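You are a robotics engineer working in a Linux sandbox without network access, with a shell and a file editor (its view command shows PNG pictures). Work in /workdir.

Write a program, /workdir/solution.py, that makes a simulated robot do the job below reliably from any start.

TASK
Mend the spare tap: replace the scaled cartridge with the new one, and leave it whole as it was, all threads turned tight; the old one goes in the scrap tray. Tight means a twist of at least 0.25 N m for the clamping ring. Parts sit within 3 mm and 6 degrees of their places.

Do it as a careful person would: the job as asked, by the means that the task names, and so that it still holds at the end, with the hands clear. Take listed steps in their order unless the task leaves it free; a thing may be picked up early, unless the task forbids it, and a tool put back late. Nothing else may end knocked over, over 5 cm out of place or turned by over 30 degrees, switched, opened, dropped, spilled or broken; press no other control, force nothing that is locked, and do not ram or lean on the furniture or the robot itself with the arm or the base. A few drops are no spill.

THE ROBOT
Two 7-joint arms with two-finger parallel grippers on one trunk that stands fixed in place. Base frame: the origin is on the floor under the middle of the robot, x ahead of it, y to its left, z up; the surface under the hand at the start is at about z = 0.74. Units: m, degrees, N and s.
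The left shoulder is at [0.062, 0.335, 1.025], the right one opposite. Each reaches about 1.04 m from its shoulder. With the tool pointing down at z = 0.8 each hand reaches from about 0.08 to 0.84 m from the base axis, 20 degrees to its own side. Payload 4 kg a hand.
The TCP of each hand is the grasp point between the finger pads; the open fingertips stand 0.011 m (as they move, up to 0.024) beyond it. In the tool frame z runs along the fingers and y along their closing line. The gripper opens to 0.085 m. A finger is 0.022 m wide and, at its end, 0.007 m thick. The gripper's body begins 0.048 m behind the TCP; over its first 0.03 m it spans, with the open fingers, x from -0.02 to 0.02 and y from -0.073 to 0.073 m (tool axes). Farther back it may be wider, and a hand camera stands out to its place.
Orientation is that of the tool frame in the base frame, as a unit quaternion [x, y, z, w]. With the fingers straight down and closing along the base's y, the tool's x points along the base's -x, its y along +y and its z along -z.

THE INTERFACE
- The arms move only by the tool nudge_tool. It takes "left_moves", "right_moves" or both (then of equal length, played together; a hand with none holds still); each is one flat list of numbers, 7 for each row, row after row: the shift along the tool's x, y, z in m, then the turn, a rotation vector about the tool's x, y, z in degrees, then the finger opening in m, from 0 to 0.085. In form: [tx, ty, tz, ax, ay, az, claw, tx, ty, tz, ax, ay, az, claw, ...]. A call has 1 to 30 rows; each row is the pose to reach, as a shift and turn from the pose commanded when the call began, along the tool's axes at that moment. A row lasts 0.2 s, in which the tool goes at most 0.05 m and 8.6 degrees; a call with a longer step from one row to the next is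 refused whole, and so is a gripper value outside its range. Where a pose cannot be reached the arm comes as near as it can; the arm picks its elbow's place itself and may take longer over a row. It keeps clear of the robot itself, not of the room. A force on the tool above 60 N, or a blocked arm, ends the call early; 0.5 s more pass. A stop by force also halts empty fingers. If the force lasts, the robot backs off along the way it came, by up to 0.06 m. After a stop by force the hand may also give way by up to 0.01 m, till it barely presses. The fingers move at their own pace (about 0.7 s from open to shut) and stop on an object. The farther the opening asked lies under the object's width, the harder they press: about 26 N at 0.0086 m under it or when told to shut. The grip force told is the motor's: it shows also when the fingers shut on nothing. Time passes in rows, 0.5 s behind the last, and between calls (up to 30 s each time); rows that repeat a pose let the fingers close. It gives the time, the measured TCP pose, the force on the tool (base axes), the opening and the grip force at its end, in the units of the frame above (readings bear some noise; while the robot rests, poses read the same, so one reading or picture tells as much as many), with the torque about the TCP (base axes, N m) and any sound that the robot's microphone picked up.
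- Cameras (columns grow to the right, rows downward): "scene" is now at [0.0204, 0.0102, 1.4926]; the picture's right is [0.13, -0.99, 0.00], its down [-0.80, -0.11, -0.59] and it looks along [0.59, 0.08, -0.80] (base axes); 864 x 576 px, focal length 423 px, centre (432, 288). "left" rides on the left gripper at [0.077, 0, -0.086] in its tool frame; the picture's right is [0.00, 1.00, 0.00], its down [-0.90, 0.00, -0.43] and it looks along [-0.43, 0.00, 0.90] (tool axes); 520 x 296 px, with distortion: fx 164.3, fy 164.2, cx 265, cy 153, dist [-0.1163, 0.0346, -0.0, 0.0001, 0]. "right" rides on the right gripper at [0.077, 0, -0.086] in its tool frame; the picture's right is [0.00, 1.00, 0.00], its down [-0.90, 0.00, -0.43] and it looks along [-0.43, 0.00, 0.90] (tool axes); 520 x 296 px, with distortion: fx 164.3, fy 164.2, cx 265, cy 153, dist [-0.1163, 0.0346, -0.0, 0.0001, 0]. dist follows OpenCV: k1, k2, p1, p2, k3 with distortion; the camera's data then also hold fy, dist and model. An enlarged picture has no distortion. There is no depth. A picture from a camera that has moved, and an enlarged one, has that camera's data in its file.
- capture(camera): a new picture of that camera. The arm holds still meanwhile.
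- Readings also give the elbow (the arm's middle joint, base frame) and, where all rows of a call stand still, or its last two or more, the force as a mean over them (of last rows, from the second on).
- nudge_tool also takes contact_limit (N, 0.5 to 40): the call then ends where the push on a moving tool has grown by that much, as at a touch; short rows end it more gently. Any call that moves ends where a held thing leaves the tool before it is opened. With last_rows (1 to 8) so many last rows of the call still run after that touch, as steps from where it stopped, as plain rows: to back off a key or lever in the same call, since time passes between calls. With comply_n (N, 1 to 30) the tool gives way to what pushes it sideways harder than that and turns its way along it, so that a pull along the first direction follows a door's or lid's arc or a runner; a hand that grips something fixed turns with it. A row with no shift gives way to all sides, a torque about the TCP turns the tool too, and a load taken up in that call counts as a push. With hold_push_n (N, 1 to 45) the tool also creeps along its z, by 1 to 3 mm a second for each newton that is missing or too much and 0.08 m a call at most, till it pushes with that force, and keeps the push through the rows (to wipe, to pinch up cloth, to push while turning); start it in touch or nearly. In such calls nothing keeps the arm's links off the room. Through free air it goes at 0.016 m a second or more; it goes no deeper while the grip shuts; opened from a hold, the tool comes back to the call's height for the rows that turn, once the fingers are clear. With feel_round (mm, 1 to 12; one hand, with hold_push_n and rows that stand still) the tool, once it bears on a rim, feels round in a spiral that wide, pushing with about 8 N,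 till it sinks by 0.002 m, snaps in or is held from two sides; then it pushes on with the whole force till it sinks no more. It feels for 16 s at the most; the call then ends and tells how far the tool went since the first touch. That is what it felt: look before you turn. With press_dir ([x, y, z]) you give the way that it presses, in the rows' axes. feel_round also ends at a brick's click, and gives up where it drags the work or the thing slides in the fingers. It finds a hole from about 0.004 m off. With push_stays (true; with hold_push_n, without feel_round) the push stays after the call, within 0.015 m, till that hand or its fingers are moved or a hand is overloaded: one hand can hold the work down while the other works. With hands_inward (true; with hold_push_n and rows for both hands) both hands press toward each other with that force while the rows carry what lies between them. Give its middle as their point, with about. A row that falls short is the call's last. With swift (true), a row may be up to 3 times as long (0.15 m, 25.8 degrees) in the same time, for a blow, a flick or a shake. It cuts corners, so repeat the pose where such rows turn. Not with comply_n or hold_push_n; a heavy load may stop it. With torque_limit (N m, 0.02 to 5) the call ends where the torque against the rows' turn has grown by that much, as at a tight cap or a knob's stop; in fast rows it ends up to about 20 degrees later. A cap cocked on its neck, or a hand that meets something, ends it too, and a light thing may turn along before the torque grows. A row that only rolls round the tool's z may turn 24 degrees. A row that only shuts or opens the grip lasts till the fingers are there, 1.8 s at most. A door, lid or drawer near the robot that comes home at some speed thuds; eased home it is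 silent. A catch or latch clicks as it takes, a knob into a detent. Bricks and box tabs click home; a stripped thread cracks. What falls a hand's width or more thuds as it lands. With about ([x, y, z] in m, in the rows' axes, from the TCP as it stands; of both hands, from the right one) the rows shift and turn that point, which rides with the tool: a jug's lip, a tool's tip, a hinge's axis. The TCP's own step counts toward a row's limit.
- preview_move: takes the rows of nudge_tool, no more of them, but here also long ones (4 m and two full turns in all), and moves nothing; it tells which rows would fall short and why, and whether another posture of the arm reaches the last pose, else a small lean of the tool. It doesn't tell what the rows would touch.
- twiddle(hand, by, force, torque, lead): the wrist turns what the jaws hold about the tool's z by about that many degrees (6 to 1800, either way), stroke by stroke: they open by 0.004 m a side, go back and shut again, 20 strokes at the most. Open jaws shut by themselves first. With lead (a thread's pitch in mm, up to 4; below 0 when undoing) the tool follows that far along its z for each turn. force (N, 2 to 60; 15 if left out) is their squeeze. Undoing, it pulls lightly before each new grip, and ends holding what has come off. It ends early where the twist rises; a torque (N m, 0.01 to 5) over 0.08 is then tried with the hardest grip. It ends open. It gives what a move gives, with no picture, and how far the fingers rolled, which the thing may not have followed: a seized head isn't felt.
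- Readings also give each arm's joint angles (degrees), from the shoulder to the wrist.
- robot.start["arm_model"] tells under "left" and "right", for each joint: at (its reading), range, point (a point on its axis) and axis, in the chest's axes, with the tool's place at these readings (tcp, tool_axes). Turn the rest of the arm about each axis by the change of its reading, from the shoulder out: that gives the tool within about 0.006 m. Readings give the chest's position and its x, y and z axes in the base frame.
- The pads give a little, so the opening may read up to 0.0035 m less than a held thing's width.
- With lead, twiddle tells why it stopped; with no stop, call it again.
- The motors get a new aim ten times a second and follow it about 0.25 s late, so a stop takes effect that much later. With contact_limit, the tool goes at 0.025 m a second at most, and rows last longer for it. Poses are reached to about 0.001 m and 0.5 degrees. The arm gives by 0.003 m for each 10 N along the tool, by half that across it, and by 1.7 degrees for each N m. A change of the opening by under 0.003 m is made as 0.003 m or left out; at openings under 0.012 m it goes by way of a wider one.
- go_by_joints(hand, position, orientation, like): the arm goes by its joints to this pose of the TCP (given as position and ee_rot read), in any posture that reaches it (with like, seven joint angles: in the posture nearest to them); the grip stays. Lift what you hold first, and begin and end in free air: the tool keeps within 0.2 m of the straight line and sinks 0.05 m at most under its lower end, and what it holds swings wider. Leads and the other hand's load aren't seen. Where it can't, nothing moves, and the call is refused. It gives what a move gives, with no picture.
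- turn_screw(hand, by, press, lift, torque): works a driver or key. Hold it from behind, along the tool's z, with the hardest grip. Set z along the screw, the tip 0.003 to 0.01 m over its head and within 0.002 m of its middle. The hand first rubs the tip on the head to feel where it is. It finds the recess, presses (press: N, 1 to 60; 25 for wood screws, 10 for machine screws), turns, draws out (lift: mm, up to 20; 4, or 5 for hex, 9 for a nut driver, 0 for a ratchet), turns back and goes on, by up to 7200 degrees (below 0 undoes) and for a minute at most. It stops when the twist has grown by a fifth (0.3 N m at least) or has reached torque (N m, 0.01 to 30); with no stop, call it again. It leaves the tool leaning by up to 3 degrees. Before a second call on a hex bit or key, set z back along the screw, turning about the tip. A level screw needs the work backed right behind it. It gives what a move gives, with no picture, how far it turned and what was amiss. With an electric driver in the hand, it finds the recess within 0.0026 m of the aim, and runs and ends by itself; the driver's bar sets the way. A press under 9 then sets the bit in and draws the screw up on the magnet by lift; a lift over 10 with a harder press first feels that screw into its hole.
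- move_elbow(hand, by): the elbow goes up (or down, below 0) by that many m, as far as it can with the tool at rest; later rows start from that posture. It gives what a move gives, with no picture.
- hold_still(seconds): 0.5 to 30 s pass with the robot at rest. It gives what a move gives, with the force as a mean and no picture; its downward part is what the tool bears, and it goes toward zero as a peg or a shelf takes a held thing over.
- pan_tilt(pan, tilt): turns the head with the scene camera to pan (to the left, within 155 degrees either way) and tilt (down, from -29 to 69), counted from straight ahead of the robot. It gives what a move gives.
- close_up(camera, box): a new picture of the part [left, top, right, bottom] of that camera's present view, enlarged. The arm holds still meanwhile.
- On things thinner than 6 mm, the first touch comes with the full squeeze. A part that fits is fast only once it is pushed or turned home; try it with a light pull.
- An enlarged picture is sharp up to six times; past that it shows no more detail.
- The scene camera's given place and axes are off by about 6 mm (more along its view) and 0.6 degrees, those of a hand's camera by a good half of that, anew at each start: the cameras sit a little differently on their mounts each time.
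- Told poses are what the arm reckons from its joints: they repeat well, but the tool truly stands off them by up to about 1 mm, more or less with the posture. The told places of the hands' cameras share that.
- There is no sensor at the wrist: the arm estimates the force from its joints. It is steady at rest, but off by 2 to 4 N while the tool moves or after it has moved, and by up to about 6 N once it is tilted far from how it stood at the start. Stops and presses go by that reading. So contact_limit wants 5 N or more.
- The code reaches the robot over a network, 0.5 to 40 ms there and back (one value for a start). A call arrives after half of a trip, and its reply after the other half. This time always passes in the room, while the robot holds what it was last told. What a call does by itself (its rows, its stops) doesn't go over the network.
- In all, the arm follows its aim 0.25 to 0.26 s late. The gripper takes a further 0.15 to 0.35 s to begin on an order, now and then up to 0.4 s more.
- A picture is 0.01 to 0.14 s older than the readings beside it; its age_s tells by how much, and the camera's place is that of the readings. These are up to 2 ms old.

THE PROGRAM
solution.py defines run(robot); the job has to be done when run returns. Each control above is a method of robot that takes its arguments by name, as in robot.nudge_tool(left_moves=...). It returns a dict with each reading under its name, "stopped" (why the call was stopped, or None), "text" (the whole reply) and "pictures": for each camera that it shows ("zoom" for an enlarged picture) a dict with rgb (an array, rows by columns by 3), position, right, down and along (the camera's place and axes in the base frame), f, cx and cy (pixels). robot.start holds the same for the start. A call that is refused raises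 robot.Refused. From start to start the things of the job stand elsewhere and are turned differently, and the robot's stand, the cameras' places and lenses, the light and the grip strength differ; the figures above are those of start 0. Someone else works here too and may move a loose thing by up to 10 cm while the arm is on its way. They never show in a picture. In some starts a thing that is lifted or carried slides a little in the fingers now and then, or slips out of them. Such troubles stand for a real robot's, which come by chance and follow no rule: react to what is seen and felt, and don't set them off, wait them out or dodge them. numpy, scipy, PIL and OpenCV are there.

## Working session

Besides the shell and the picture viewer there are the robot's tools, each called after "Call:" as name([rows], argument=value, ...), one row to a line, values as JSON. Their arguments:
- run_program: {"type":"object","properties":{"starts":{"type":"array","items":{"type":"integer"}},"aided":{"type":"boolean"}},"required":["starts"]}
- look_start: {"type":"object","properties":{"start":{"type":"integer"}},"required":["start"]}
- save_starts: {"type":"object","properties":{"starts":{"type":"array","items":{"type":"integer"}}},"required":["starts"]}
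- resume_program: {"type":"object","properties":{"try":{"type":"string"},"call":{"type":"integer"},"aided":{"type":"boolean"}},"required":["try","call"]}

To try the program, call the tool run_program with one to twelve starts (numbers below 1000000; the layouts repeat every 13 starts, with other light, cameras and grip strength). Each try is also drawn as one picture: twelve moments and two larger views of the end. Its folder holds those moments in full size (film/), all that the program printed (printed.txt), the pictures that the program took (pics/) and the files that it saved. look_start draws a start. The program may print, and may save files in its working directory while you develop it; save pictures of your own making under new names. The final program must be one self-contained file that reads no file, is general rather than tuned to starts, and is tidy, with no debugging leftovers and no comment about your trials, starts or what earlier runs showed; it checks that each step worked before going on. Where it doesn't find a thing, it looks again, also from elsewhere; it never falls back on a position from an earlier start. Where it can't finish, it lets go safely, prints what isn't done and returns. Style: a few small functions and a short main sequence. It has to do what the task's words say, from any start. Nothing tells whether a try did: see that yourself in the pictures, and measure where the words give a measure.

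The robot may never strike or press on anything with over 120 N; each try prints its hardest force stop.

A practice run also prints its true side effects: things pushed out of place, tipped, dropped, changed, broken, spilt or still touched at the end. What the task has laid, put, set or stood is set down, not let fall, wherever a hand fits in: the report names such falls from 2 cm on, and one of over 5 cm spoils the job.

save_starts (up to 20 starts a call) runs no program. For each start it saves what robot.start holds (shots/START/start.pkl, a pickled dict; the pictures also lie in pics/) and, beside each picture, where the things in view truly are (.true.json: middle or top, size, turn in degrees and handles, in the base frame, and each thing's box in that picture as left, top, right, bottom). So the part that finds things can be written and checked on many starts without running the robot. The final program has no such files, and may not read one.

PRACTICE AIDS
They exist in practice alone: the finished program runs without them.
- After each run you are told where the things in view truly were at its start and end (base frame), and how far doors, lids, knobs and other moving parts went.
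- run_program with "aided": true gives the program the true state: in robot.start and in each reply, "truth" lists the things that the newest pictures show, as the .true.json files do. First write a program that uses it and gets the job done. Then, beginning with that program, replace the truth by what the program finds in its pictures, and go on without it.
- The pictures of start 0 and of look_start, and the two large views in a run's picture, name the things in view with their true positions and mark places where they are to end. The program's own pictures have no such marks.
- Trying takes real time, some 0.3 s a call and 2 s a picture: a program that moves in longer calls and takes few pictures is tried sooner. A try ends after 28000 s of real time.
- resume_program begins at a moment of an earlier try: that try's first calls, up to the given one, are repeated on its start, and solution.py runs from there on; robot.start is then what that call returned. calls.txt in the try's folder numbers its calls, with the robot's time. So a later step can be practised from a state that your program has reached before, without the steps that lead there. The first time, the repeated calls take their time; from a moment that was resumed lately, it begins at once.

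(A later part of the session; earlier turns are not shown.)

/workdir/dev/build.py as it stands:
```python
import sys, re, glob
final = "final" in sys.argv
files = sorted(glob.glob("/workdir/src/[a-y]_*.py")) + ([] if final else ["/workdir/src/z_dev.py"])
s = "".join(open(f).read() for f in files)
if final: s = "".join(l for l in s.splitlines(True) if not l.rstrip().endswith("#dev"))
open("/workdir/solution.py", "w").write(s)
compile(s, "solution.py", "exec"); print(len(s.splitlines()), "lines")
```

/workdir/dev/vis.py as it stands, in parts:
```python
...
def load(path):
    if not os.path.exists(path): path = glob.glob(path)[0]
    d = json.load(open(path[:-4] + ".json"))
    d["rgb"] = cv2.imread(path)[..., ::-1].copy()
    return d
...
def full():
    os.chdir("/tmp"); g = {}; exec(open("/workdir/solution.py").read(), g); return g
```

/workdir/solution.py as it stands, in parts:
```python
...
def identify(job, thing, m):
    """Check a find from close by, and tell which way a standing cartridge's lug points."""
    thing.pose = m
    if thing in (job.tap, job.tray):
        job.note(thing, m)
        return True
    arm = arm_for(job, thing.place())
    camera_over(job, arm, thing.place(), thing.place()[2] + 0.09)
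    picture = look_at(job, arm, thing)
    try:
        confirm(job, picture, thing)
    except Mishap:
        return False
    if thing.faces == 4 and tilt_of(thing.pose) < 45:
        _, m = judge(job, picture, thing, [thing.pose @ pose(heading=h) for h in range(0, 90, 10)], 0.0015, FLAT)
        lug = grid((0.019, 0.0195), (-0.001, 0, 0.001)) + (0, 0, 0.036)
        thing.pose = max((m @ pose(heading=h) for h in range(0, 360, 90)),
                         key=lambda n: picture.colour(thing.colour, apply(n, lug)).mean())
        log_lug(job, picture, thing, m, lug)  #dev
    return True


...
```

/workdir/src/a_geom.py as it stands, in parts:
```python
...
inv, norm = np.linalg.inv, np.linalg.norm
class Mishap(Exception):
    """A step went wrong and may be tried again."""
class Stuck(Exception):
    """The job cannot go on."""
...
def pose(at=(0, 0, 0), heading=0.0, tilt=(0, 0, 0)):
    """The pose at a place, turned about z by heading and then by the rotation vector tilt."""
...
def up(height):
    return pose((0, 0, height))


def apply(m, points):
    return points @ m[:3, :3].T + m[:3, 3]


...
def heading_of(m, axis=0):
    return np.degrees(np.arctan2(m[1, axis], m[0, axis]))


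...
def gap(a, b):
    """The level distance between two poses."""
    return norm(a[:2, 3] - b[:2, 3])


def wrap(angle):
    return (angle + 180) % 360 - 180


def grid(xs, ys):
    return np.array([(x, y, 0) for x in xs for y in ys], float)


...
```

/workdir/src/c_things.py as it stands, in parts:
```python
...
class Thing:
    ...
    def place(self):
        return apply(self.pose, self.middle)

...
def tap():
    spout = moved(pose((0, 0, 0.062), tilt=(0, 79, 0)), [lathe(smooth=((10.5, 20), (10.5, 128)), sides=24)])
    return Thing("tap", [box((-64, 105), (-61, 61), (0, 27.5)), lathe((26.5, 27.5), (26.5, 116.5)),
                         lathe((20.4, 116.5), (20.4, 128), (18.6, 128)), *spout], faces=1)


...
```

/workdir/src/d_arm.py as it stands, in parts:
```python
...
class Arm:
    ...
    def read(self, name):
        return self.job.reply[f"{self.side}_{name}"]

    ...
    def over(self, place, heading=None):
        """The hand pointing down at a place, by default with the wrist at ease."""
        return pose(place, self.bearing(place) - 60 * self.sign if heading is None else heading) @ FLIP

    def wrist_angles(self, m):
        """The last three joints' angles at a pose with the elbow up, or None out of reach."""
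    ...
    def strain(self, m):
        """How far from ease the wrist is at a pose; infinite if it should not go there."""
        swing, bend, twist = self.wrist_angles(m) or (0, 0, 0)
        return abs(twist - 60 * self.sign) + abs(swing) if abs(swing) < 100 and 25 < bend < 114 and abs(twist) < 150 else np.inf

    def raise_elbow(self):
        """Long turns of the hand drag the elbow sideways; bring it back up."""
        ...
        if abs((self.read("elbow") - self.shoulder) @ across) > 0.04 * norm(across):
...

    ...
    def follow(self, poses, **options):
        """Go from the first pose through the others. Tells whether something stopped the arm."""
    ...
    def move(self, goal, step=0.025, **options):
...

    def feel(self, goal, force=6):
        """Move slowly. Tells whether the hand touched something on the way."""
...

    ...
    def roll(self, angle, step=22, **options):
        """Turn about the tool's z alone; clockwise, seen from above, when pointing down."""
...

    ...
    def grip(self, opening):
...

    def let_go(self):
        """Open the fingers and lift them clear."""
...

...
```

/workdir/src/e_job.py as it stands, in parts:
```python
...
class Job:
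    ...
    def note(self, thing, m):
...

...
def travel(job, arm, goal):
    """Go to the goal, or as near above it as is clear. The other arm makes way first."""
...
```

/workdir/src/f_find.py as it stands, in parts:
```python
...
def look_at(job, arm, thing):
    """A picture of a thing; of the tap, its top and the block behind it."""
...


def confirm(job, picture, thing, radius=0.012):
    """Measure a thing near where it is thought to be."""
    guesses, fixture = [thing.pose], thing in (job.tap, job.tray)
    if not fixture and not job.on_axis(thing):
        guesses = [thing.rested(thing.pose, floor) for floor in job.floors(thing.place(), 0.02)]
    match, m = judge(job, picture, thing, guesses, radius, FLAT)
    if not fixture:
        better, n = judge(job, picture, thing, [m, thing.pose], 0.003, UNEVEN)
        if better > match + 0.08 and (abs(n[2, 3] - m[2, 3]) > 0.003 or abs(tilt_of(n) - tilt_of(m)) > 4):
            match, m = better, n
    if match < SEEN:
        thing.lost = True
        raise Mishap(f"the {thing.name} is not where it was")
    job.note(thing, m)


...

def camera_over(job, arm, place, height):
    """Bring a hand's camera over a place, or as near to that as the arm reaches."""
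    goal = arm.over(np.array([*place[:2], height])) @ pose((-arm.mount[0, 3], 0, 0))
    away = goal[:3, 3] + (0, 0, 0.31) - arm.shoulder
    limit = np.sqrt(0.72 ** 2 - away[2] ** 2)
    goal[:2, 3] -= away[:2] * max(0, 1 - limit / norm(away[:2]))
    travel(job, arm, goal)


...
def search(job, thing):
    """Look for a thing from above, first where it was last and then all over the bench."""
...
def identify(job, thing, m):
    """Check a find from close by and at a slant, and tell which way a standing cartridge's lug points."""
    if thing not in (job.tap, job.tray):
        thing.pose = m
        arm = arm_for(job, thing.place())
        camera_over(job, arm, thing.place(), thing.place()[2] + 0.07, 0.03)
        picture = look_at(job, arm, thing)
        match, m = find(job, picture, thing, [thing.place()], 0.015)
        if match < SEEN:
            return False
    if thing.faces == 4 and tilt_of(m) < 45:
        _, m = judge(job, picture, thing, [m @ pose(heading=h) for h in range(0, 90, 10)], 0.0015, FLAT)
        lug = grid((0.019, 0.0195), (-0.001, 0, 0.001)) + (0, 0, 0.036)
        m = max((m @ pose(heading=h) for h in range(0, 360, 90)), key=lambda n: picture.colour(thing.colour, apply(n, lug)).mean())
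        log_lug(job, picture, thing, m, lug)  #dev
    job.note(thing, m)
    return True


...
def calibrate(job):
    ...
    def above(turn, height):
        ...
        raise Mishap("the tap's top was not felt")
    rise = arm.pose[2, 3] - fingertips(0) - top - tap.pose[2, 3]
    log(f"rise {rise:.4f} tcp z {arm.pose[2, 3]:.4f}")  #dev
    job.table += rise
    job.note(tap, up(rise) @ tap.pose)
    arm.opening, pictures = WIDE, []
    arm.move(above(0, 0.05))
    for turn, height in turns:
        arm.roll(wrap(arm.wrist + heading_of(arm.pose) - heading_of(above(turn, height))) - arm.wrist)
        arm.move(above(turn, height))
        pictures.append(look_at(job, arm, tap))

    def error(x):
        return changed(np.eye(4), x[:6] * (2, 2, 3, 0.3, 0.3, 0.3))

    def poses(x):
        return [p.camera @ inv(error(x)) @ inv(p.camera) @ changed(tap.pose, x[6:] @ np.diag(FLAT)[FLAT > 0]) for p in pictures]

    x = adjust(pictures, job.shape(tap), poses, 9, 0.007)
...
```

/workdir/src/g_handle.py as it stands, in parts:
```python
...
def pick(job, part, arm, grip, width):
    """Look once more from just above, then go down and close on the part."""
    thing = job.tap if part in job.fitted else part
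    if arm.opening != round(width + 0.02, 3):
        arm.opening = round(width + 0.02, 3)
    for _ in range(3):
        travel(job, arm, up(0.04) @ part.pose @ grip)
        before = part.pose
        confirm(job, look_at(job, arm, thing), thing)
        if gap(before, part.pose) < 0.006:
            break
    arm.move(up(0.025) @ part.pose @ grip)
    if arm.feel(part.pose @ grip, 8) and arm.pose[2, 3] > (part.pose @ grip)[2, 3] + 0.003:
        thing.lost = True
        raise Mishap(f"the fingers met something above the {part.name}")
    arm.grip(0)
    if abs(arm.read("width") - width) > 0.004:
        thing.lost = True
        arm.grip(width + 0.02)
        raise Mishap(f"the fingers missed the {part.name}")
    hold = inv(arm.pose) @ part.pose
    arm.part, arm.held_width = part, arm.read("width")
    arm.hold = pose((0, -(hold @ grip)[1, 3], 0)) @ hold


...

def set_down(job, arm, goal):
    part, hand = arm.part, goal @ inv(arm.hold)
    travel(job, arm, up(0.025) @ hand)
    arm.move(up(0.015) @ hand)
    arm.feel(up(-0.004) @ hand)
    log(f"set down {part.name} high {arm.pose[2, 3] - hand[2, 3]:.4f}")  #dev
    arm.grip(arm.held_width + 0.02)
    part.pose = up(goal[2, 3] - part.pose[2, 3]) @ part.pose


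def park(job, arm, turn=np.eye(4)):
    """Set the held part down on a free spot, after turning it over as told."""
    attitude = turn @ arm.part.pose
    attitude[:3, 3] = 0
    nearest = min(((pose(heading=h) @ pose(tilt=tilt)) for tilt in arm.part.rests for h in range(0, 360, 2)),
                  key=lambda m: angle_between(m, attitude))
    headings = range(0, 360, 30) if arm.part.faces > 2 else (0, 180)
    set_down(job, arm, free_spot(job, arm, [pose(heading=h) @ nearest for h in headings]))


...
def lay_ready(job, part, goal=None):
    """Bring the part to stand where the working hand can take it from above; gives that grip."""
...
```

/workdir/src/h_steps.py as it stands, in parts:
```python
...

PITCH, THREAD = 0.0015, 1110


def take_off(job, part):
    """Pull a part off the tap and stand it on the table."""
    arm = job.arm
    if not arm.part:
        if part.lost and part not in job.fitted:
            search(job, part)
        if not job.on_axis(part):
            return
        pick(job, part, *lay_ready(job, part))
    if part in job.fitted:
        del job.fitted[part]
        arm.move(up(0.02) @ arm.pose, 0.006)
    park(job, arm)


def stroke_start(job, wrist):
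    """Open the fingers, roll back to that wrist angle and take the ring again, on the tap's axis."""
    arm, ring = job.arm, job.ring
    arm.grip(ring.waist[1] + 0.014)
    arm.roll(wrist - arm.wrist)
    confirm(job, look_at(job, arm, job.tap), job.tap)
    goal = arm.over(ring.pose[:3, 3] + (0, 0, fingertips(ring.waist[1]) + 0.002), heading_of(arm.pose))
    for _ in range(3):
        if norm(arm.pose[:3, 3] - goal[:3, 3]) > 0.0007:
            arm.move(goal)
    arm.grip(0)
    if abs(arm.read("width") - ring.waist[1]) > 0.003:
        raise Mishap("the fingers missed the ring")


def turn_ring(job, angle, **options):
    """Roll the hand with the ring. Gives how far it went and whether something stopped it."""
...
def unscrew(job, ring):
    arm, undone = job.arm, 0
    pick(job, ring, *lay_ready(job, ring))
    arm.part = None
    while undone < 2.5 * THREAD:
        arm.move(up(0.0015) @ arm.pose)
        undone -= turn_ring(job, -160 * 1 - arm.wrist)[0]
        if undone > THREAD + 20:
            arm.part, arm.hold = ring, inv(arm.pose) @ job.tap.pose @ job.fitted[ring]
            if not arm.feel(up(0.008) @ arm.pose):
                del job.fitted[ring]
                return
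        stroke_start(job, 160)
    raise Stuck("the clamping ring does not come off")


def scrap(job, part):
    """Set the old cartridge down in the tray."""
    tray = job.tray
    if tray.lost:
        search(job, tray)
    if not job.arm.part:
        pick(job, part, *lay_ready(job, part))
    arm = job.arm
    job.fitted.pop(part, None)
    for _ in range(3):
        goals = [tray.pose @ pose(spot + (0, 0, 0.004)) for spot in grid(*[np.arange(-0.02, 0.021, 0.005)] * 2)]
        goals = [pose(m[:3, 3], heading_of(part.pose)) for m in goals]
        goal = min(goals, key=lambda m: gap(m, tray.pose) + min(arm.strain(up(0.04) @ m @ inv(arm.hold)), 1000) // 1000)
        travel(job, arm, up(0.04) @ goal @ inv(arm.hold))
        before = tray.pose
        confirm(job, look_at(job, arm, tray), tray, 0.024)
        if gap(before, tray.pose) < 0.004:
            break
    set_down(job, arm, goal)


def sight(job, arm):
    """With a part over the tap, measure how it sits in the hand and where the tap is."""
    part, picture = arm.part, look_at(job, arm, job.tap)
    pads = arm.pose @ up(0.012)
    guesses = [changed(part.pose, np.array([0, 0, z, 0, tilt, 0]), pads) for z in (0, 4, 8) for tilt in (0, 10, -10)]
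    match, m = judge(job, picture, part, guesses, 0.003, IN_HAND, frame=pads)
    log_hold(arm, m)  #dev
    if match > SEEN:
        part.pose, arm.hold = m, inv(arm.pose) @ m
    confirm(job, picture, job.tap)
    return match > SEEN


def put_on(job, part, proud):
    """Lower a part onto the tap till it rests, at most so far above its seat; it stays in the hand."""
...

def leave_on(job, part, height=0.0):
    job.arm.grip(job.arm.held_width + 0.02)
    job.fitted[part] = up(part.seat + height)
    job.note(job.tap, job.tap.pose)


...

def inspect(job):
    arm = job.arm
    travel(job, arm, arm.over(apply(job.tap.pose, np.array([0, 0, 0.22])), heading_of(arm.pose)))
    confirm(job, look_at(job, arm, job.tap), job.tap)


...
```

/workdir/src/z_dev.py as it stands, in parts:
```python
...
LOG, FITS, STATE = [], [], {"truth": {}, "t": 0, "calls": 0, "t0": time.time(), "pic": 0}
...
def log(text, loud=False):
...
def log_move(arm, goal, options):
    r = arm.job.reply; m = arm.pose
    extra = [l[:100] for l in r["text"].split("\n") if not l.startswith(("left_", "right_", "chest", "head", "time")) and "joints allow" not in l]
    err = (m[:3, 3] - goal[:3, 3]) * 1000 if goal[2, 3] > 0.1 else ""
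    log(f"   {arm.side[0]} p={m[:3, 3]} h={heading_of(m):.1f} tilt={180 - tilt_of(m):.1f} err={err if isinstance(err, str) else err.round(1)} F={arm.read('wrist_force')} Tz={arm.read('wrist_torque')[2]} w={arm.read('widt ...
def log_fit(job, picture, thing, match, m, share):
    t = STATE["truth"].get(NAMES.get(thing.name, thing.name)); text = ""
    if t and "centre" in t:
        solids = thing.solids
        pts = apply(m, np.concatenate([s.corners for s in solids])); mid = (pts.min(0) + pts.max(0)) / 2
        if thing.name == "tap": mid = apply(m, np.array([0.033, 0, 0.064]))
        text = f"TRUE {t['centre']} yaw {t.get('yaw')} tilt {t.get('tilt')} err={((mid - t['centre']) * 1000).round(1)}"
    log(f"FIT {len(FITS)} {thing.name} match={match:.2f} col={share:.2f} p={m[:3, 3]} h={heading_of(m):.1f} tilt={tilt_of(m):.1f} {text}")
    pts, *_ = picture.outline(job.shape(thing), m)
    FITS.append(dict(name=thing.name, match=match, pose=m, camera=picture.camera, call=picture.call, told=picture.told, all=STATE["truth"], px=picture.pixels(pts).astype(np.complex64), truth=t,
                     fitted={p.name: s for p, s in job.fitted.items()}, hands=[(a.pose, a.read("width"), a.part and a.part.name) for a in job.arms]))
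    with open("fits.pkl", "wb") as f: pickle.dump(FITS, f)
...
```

```bash
cd /workdir; cat > dev/ed.py <<'E'
def sub(p, a, b):
    p = "/workdir/src/" + p
    s = open(p).read(); assert s.count(a) == 1, (p, a, s.count(a)); open(p, 'w').write(s.replace(a, b))
def between(p, a, b, new):
    p = "/workdir/src/" + p
    s = open(p).read(); i = s.index(a); j = s.index(b, i) if b else len(s); open(p, 'w').write(s[:i] + new + s[j:])
E
cd dev; python3 - <<'E'
from ed import *
sub('f_find.py', '''def camera_over(job, arm, place, height):
    """Bring a hand's camera over a place, or as near to that as the arm reaches."""
    goal = arm.over(np.array([*place[:2], height])) @ pose((-arm.mount[0, 3], 0, 0))
''', '''def camera_over(job, arm, place, height, aside=0.0):
    """Bring a hand's camera over a place, or as near to that as the arm reaches."""
    goal = arm.over(np.array([*place[:2], height])) @ pose((aside - arm.mount[0, 3], 0, 0))
''')
sub('f_find.py', "thing.place()[2] + 0.07, 0.03)", "thing.place()[2] + 0.07, 0 if thing.faces == 4 else 0.07)")
sub('f_find.py', '"""Check a find from close by and at a slant, and', '"""Check a find from close by, and')
sub('f_find.py', '''        arm.roll(wrap(arm.wrist + heading_of(arm.pose) - heading_of(above(turn, height))) - arm.wrist)
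''', '''        arm.roll(wrap(arm.wrist + heading_of(arm.pose) - heading_of(above(turn, height))) - arm.wrist)
        arm.raise_elbow()
''')

sub('g_handle.py', '''    if arm.opening != round(width + 0.02, 3):
        arm.opening = round(width + 0.02, 3)
''', '''    arm.opening = round(width + 0.02, 3)
''')
sub('g_handle.py', '''        thing.lost = True
        arm.grip(width + 0.02)
''', '''        thing.lost = True
        arm.let_go()
''')
between('g_handle.py', "def set_down(", "def park(", '''def set_down(job, arm, goal):
    """Lower the held part till it stands, and let go."""
    part, hand = arm.part, goal @ inv(arm.hold)
    travel(job, arm, up(0.022) @ hand)
    for _ in range(3):
        if arm.pose[2, 3] > hand[2, 3] + 0.002:
            arm.feel(up(-0.008) @ hand)
    log(f"set down {part.name} high {arm.pose[2, 3] - hand[2, 3]:.4f}")  #dev
    part.pose = up(goal[2, 3] - part.pose[2, 3]) @ part.pose
    arm.let_go()


''')

between('h_steps.py', "PITCH, THREAD", "def take_off", '''PITCH, THREAD, STROKE = 0.0015, 1110, 155


''')
sub('h_steps.py', '''    arm.roll(wrist - arm.wrist)
''', '''    arm.roll(wrist - arm.wrist)
    arm.raise_elbow()
''')
sub('h_steps.py', "-160 * 1 - arm.wrist", "-STROKE - arm.wrist")
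sub('h_steps.py', "stroke_start(job, 160)", "stroke_start(job, STROKE)")
between('h_steps.py', "def scrap(", "def sight(", '''def scrap(job, part):
    """Set the old cartridge down in the tray, as near its middle as the arm reaches."""
    arm, tray = job.arm, job.tray
    if tray.lost:
        search(job, tray)
    if not arm.part:
        pick(job, part, *lay_ready(job, part))
    job.fitted.pop(part, None)
    spots = sorted(grid(*[np.linspace(-0.024, 0.024, 9)] * 2), key=norm)
    for _ in range(3):
        goals = [pose(apply(tray.pose, spot + (0, 0, 0.004)), heading_of(part.pose)) for spot in spots]
        goal = min(goals, key=lambda m: arm.strain(up(0.04) @ m @ inv(arm.hold)) == np.inf)
        travel(job, arm, up(0.04) @ goal @ inv(arm.hold))
        before = tray.pose
        confirm(job, look_at(job, arm, tray), tray, 0.024)
        if gap(before, tray.pose) < 0.004:
            break
    set_down(job, arm, goal)


''')
between('h_steps.py', "def leave_on(", "def inspect(", '''def note_fitted(job, part, height=0.0):
    job.fitted[part] = up(part.seat + height)
    job.note(job.tap, job.tap.pose)


def insert(job, part):
    put_on(job, part, 0.004)
    job.arm.let_go()
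    note_fitted(job, part)


def press_on(job, part):
    """Put a push-fit part on and press it till it snaps home, if need be rocking it a little."""
    arm = job.arm
    put_on(job, part, 0.006)
    rocking = [pose(tilt=(2 * np.cos(a), 2 * np.sin(a), 0)) for a in np.arange(9) * np.pi / 4]
    for force, rows in ((25, [np.eye(4)] * 5), (30, rocking + [np.eye(4)])):
        arm.follow([np.eye(4)] + rows, hold_push_n=force, about=(inv(arm.pose) @ part.pose)[:3, 3].tolist())
        if "snap" in job.reply["text"]:
            arm.let_go()
            return note_fitted(job, part)
    arm.move(up(0.045) @ arm.pose)
    park(job, arm)
    raise Mishap(f"the {part.name} did not snap home")


def twists(arm, count):
    """The torques read while the hand turns on clockwise in very small steps."""
    for _ in range(count):
        arm.roll(1.5)
        yield arm.read("wrist_torque")[2]


def tighten(arm, idle):
    """Turn on while the ring resists. Tells whether it bears a twist well above the one asked for."""
    felt = []
    for twist in twists(arm, 20):
        felt.append(twist - idle)
        if felt[-1] > 0.62 or len(felt) > 3 and not 0.1 < np.mean(felt[-3:]) < 0.35:
            break
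    return felt[-1] > 0.62 or np.mean(felt[-3:]) >= 0.35


def screw_on(job, ring):
    arm, done, idle = job.arm, 0, None
    if ring not in job.fitted:
        put_on(job, ring, 0.0085)
        note_fitted(job, ring, THREAD / 360 * PITCH)
    while done < 2 * THREAD:
        stroke_start(job, -STROKE)
        arm.move(up(-0.0025) @ arm.pose)
        if idle is None:
            idle = np.mean(list(twists(arm, 4)))
            log(f"idle {idle:.2f} grip {arm.read('gripper_force')}")  #dev
        for _ in range(4):
            left, fast = STROKE - arm.wrist, THREAD - 150 - done
            if left < 25:
                break
            turned, stopped = turn_ring(job, min(left, fast) if fast > 25 else left, step=20 if fast > 25 else 6, torque_limit=0.3)
            done += turned
            if stopped and tighten(arm, idle):
                log(f"tight after {done:.0f}")  #dev
                arm.let_go()
                return note_fitted(job, ring)
    raise Stuck("the clamping ring did not get tight")


''')
sub('z_dev.py', "wr={arm.wrist:.0f} ", "wr={arm.wrist:.0f} q56={arm.read('joint angles')[4]:.0f},{arm.read('joint angles')[5]:.0f} ")
sub('z_dev.py', '''    pts, *_ = picture''', '''    if thing.name == "tap": log("TRUTH " + "; ".join(f"{n[:7]} {v.get('centre')} y{v.get('yaw')} t{v.get('tilt')}" for n, v in STATE["truth"].items() if n in ("clamping ring", "new cartridge")))
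    pts, *_ = picture''')
E
cd ..; python3 dev/build.py; cd dev; python3 - <<'E'
from vis import *
import pickle
g = full(); globals().update({k: v for k, v in g.items() if not k.startswith("__")})
class R: start = pickle.load(open("/workdir/shots/0/start.pkl", "rb"))
job = Job(R())
for a in job.arms: print(a.wrist_angles(a.pose), a.read("joint angles"), a.strain(a.over(np.array([0.6, 0, 0.9]))), a.wrist_angles(a.over(np.array([0.6, 0, 0.9]))), a.wrist_angles(a.over(a.shoulder + (0.3, 0, 0.06))))
a = job.arms[0]
import time; t = time.time(); [a.strain(a.pose) for _ in range(1000)]; print(time.time() - t)
E
```

```text
1233 lines
(np.float64(0.05454572859732941), np.float64(100.47806076563673), np.float64(152.21578682024995)) [24.5, -1.3, -3.1, 80.7, 0.0, 100.4, 152.6] 0.0 (np.float64(0.0), np.float64(75.47152310386029), np.float64(60.0)) (np.float64(-2.5444437451708134e-14), np.float64(80.7083821869317), np.float64(60.00000000000003))
(np.float64(-3.1805546814635168e-15), np.float64(93.56302494301141), np.float64(-143.87829675805284)) [34.6, 7.8, -1.6, 78.6, 0.2, 93.5, 143.8] 1.2722218725854067e-14 (np.float64(-1.2722218725854067e-14), np.float64(75.47152310386028), np.float64(-60.0)) (np.float64(0.0), np.float64(80.70838218693169), np.float64(-60.0))
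0.09611225128173828
```

Call:
run_program(starts=[10,12,5], aided=true)

```text
start 10: the program ran to its end; ended at 430 s after 248 calls; force stops 0; side effects: none; picture: runs/018_start10/film.png
truly, at the start (base frame, m): new cartridge middle [0.491, 0.001, 0.783], turned -35.0 degrees; domed shroud middle [0.593, 0.11, 0.878], turned 0.0 degrees; mixer lever middle [0.593, 0.077, 0.905], turned 0.0 degrees; tap scrap top [0.558, 0.28, 0.752], turned -90.0 degrees
truly, at the end (base frame, m): new cartridge middle [0.593, 0.108, 0.875], turned -1.0 degrees; domed shroud middle [0.593, 0.11, 0.878], turned -30.0 degrees; mixer lever middle [0.594, 0.077, 0.905], turned 1.0 degrees; scaled cartridge middle [0.556, 0.277, 0.787], turned 0.0 degrees; tap scrap top [0.558, 0.28, 0.752], turned -90.0 degrees; scrap tray middle [0.558, 0.28, 0.76], turned -90.0 degrees
Trying again: the new cartridge slipped out of the hand.
 112  206.8 MISHAP the new cartridge slipped out of the hand
The tap is mended.
 248  430.5 END real 596

start 12: the program ran to its end; ended at 471 s after 263 calls; force stops 0; side effects: none; picture: runs/018_start12/film.png
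truly, at the start (base frame, m): new cartridge middle [0.512, -0.236, 0.757], turned -85.0 degrees; domed shroud middle [0.693, -0.09, 0.878], turned 0.0 degrees; mixer lever middle [0.693, -0.123, 0.905], turned 0.0 degrees; tap scrap top [0.658, 0.08, 0.752], turned -90.0 degrees
truly, at the end (base frame, m): new cartridge middle [0.694, -0.09, 0.875], turned 1.0 degrees; domed shroud middle [0.694, -0.089, 0.878], turned 0.0 degrees; mixer lever middle [0.693, -0.122, 0.905], turned 0.0 degrees; scaled cartridge middle [0.648, 0.067, 0.787], turned 0.0 degrees; tap scrap top [0.659, 0.081, 0.752], turned -90.0 degrees
Trying again: the shroud is not where it was.
 209  381.6 MISHAP the shroud is not where it was
Trying again: the shroud did not snap home.
 232  422.7 MISHAP the shroud did not snap home
The tap is mended.
 263  471.1 END real 650

start 5: the program ran to its end; ended at 143 s after 68 calls; force stops 0; side effects: none; picture: runs/018_start5/film.png
truly, at the start (base frame, m): new cartridge middle [0.556, -0.203, 0.783], turned -40.0 degrees; domed shroud middle [0.643, 0.06, 0.878], turned 0.0 degrees; mixer lever middle [0.643, 0.027, 0.905], turned 0.0 degrees; tap scrap top [0.608, 0.23, 0.752], turned -90.0 degrees; spare tap middle [0.643, 0.026, 0.812], turned 0.0 degrees
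truly, at the end (base frame, m): new cartridge middle [0.556, -0.203, 0.783], turned -40.0 degrees; domed shroud middle [0.643, 0.06, 0.878], turned 0.0 degrees; mixer lever middle [0.643, 0.027, 0.905], turned 0.0 degrees; tap scrap top [0.608, 0.23, 0.752], turned -90.0 degrees; scrap tray middle [0.608, 0.23, 0.76], turned -90.0 degrees
Not done: the new cartridge was not found.
  68  143.4 END real 131
```

```bash
cd /workdir; sed -n '1,50p' runs/018_start5/log.txt | grep -v TRUTH | cut -c1-190
```

```text
   0    0.0 STEP survey  real 0
   1    4.2    l p=[0.3599 0.3306 1.0847] h=-60.2 tilt=0.3 err=[-0.1  0.6 -0.3] F=[1.0, -3.1, 0.3] Tz=0.0 w=0.0853 wr=61 q56=-0,81  
   2    8.6    r p=[ 0.3603 -0.3303  1.085 ] h=60.1 tilt=0.1 err=[ 0.3 -0.3  0. ] F=[-0.2, -0.4, -0.6] Tz=0.03 w=0.0853 wr=-61 q56=-0,81  
   4    8.6 FIT 0 tap match=0.48 col=0.99 p=[0.6331 0.0608 0.748 ] h=-89.6 tilt=0.0 
   4    8.6 FIT 1 scrap tray match=0.59 col=0.99 p=[0.5988 0.2289 0.748 ] h=-89.1 tilt=0.0 TRUE [0.608, 0.23, 0.76] yaw -90.0 tilt 0 err=[-9.2 -1.1  0. ]
   4    8.6 STEP calibrate  real 13
   5   18.4    l p=[0.6336 0.0617 0.9789] h=-89.5 tilt=0.1 err=[0.5 0.9 0.9] F=[-0.9, -1.8, -1.9] Tz=-0.04 w=0.0 wr=53 q56=28,91  
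   6   20.0    l p=[0.6338 0.0615 0.9787] h=-89.6 tilt=0.1 err=[0. 0. 0.] F=[0.3, -2.5, -1.4] Tz=-0.05 w=0.0 wr=60 q56=12,88 {'elbow': 1} ['left hand out of reach, approached as far as the a
   7   20.0 FIT 2 tap match=0.45 col=0.69 p=[0.6462 0.061  0.748 ] h=-89.6 tilt=0.0 TRUE [0.643, 0.026, 0.812] yaw 0.0 tilt 0 err=[3.4 2.  0. ]
   8   21.3    l p=[0.6458 0.061  0.9578] h=-89.6 tilt=0.2 err=[-0.4 -0.  -0.2] F=[0.5, -1.5, 0.0] Tz=-0.04 w=0.0 wr=60 q56=12,87  
   9   23.1    l p=[0.6461 0.0609 0.9419] h=-89.6 tilt=0.1 err=[-0.1 -0.1 18.9] F=[-0.7, -3.3, 1.8] Tz=-0.05 w=0.0 wr=60 q56=12,85 {'contact_limit': 6} ['stopped in row 7 (left hand): the fo
   9   23.1 rise -0.0004 tcp z 0.9419
  10   24.6    l p=[0.6463 0.0614 0.9678] h=-89.4 tilt=0.4 err=[0.1 0.4 0.2] F=[-0.2, -0.8, 0.3] Tz=-0.11 w=0.0853 wr=60 q56=12,89  
  11   28.2    l p=[0.6462 0.0613 0.9678] h=90.6 tilt=0.5 err= F=[0.3, -1.8, -1.6] Tz=0.05 w=0.0853 wr=-102 q56=-34,92  
  12   29.9    l p=[0.6465 0.0615 0.9682] h=90.4 tilt=0.5 err=[0. 0. 0.] F=[0.4, -2.5, 0.3] Tz=0.1 w=0.0853 wr=-107 q56=-20,90 {'elbow': 1} ['left hand out of reach, approached as far as the
  13   30.7    l p=[0.6464 0.0604 0.9675] h=90.4 tilt=0.0 err=[ 0.2 -0.6 -0.1] F=[-0.4, -2.6, 0.4] Tz=0.06 w=0.0853 wr=-107 q56=-19,90  
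  15   34.2    l p=[0.6459 0.0607 0.967 ] h=-89.7 tilt=0.4 err= F=[-1.1, -2.2, 0.4] Tz=-0.02 w=0.0853 wr=52 q56=34,92  
  16   35.6    l p=[0.646  0.0604 0.9673] h=-89.5 tilt=0.3 err=[0. 0. 0.] F=[-1.3, -2.3, 0.6] Tz=0.01 w=0.0853 wr=57 q56=20,90 {'elbow': 1} ['left hand out of reach, approached as far as the
  17   36.4    l p=[0.646  0.0616 0.9675] h=-89.5 tilt=0.4 err=[-0.2  0.6 -0.1] F=[-1.4, -3.1, 0.8] Tz=-0.03 w=0.0853 wr=57 q56=20,90  
  19   37.2    l p=[0.646  0.0616 0.9675] h=-89.5 tilt=0.4 err= F=[-1.4, -3.2, 0.8] Tz=-0.02 w=0.0853 wr=57 q56=20,90  
  20   38.4    l p=[0.646  0.0608 0.9672] h=-89.5 tilt=0.2 err=[0. 0. 0.] F=[0.6, -2.4, 0.0] Tz=-0.03 w=0.0853 wr=61 q56=9,89 {'elbow': 1} ['left hand out of reach, approached as far as the 
  21   39.3    l p=[0.646  0.0617 0.9273] h=-89.5 tilt=0.2 err=[-0.2  0.7 -0.3] F=[-0.3, -1.2, 2.3] Tz=-0.02 w=0.0853 wr=61 q56=9,82  
  22   39.3 calibration [ 1.4643 -0.2252  2.4729  0.1594  0.0503 -0.027 ] [0.5496 0.5574 0.596 ]
  22   39.3 FIT 3 tap match=0.55 col=1.00 p=[0.6425 0.0606 0.7501] h=-90.1 tilt=0.2 TRUE [0.643, 0.026, 0.812] yaw 0.0 tilt 0 err=[-0.5  1.8  2.2]
  22   39.3 FIT 4 tap match=0.56 col=1.00 p=[0.6459 0.0606 0.7501] h=-90.1 tilt=0.2 TRUE [0.643, 0.026, 0.812] yaw 0.0 tilt 0 err=[2.8 1.4 2. ]
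  22   39.3 FIT 5 tap match=0.60 col=1.00 p=[0.6459 0.0605 0.7501] h=-90.1 tilt=0.2 TRUE [0.643, 0.026, 0.812] yaw 0.0 tilt 0 err=[2.8 1.3 2. ]
  22   39.3 STEP lay_ready new cartridge real 44
  23   44.5    l p=[0.3615 0.3303 1.0878] h=-60.3 tilt=0.3 err=[1.5 0.3 2.8] F=[1.5, -1.9, -1.2] Tz=0.1 w=0.0853 wr=61 q56=0,82  
  24   47.6    r p=[ 0.5464 -0.2719  0.9694] h=74.7 tilt=0.2 err=[ 0.1  0.5 -0.2] F=[-0.6, -2.4, 0.9] Tz=-0.15 w=0.0853 wr=-57 q56=13,69  
  25   48.8    r p=[ 0.5461 -0.2721  0.9696] h=74.7 tilt=0.3 err=[0. 0. 0.] F=[-0.1, -1.5, -0.1] Tz=-0.16 w=0.0853 wr=-62 q56=8,68 {'elbow': 1} ['right hand out of reach, approached as far a
  26   48.8 FIT 6 new cartridge match=0.40 col=0.78 p=[ 0.5533 -0.1978  0.7476] h=-13.4 tilt=0.0 TRUE [0.556, -0.203, 0.783] yaw -40.0 tilt 0 err=[-1.3  5.2  0.1]
  27   53.4    r p=[ 0.3603 -0.3295  1.0855] h=60.0 tilt=0.1 err=[0.3 0.5 0.5] F=[0.7, -0.2, -0.6] Tz=0.05 w=0.0853 wr=-60 q56=-0,81  
  28   59.2    l p=[ 0.579  -0.1237  0.8528] h=-106.8 tilt=0.1 err=[ 2.1  1.4 -0.3] F=[-1.0, -1.3, -0.2] Tz=-0.01 w=0.0853 wr=60 q56=16,82  
  29   59.2 FIT 7 new cartridge match=0.19 col=0.68 p=[ 0.5602 -0.1956  0.7476] h=2.1 tilt=0.0 TRUE [0.556, -0.203, 0.783] yaw -40.0 tilt 0 err=[5.7 7.4 0.1]
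  30   61.9    l p=[ 0.581  -0.0881  0.9699] h=-104.1 tilt=0.2 err=[-0.6  0.2  0.3] F=[0.5, -2.4, 0.6] Tz=0.08 w=0.0853 wr=61 q56=15,95  
  31   61.9 FIT 8 new cartridge match=0.53 col=0.76 p=[ 0.5587 -0.201   0.7476] h=-16.6 tilt=0.0 TRUE [0.556, -0.203, 0.783] yaw -40.0 tilt 0 err=[4.  2.  0.1]
  32   68.5    l p=[0.3602 0.3305 1.085 ] h=-60.1 tilt=0.1 err=[0.2 0.5 0. ] F=[-1.4, -3.0, 0.0] Tz=0.15 w=0.0853 wr=61 q56=-0,81  
  33   72.2    r p=[ 0.539  -0.276   0.8521] h=74.3 tilt=0.3 err=[-0.5 -0.8 -1. ] F=[-0.2, -1.3, 0.8] Tz=0.08 w=0.0853 wr=-59 q56=11,50  
  34   73.1    r p=[ 0.5389 -0.2763  0.8526] h=74.3 tilt=0.3 err=[0. 0. 0.] F=[-0.1, -1.4, 0.8] Tz=0.06 w=0.0853 wr=-59 q56=11,50 {'elbow': 1} ['right hand out of reach, approached as far as
  35   73.1 FIT 9 new cartridge match=0.21 col=0.68 p=[ 0.5583 -0.1988  0.7476] h=7.3 tilt=0.0 TRUE [0.556, -0.203, 0.783] yaw -40.0 tilt 0 err=[3.7 4.2 0.1]
  36   76.4    r p=[ 0.5196 -0.4263  0.9693] h=56.3 tilt=0.2 err=[-0.6 -0.3 -0.3] F=[0.1, -0.8, -0.6] Tz=0.05 w=0.0853 wr=-64 q56=4,67  
  38   80.0    r p=[ 0.7281 -0.2381  0.9683] h=73.5 tilt=0.3 err=[ 1.  -0.5 -1.3] F=[-0.6, -2.9, -0.3] Tz=-0.05 w=0.0853 wr=-63 q56=10,98  
  40   84.5    r p=[ 0.3593 -0.3294  1.0853] h=59.7 tilt=0.4 err=[-0.7  0.6  0.3] F=[0.6, -0.9, 0.1] Tz=-0.18 w=0.0853 wr=-61 q56=-0,80  
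  41   89.2    l p=[ 0.4002 -0.0951  0.9693] h=-118.2 tilt=0.2 err=[ 1.2  0.  -0.3] F=[-1.8, -0.4, -1.8] Tz=-0.06 w=0.0853 wr=55 q56=17,75  
  42   90.4    l p=[ 0.4001 -0.0946  0.9693] h=-118.0 tilt=0.3 err=[0. 0. 0.] F=[-2.2, -0.9, -2.0] Tz=-0.02 w=0.0853 wr=60 q56=10,74 {'elbow': 1} ['left hand out of reach, approached as far 
```

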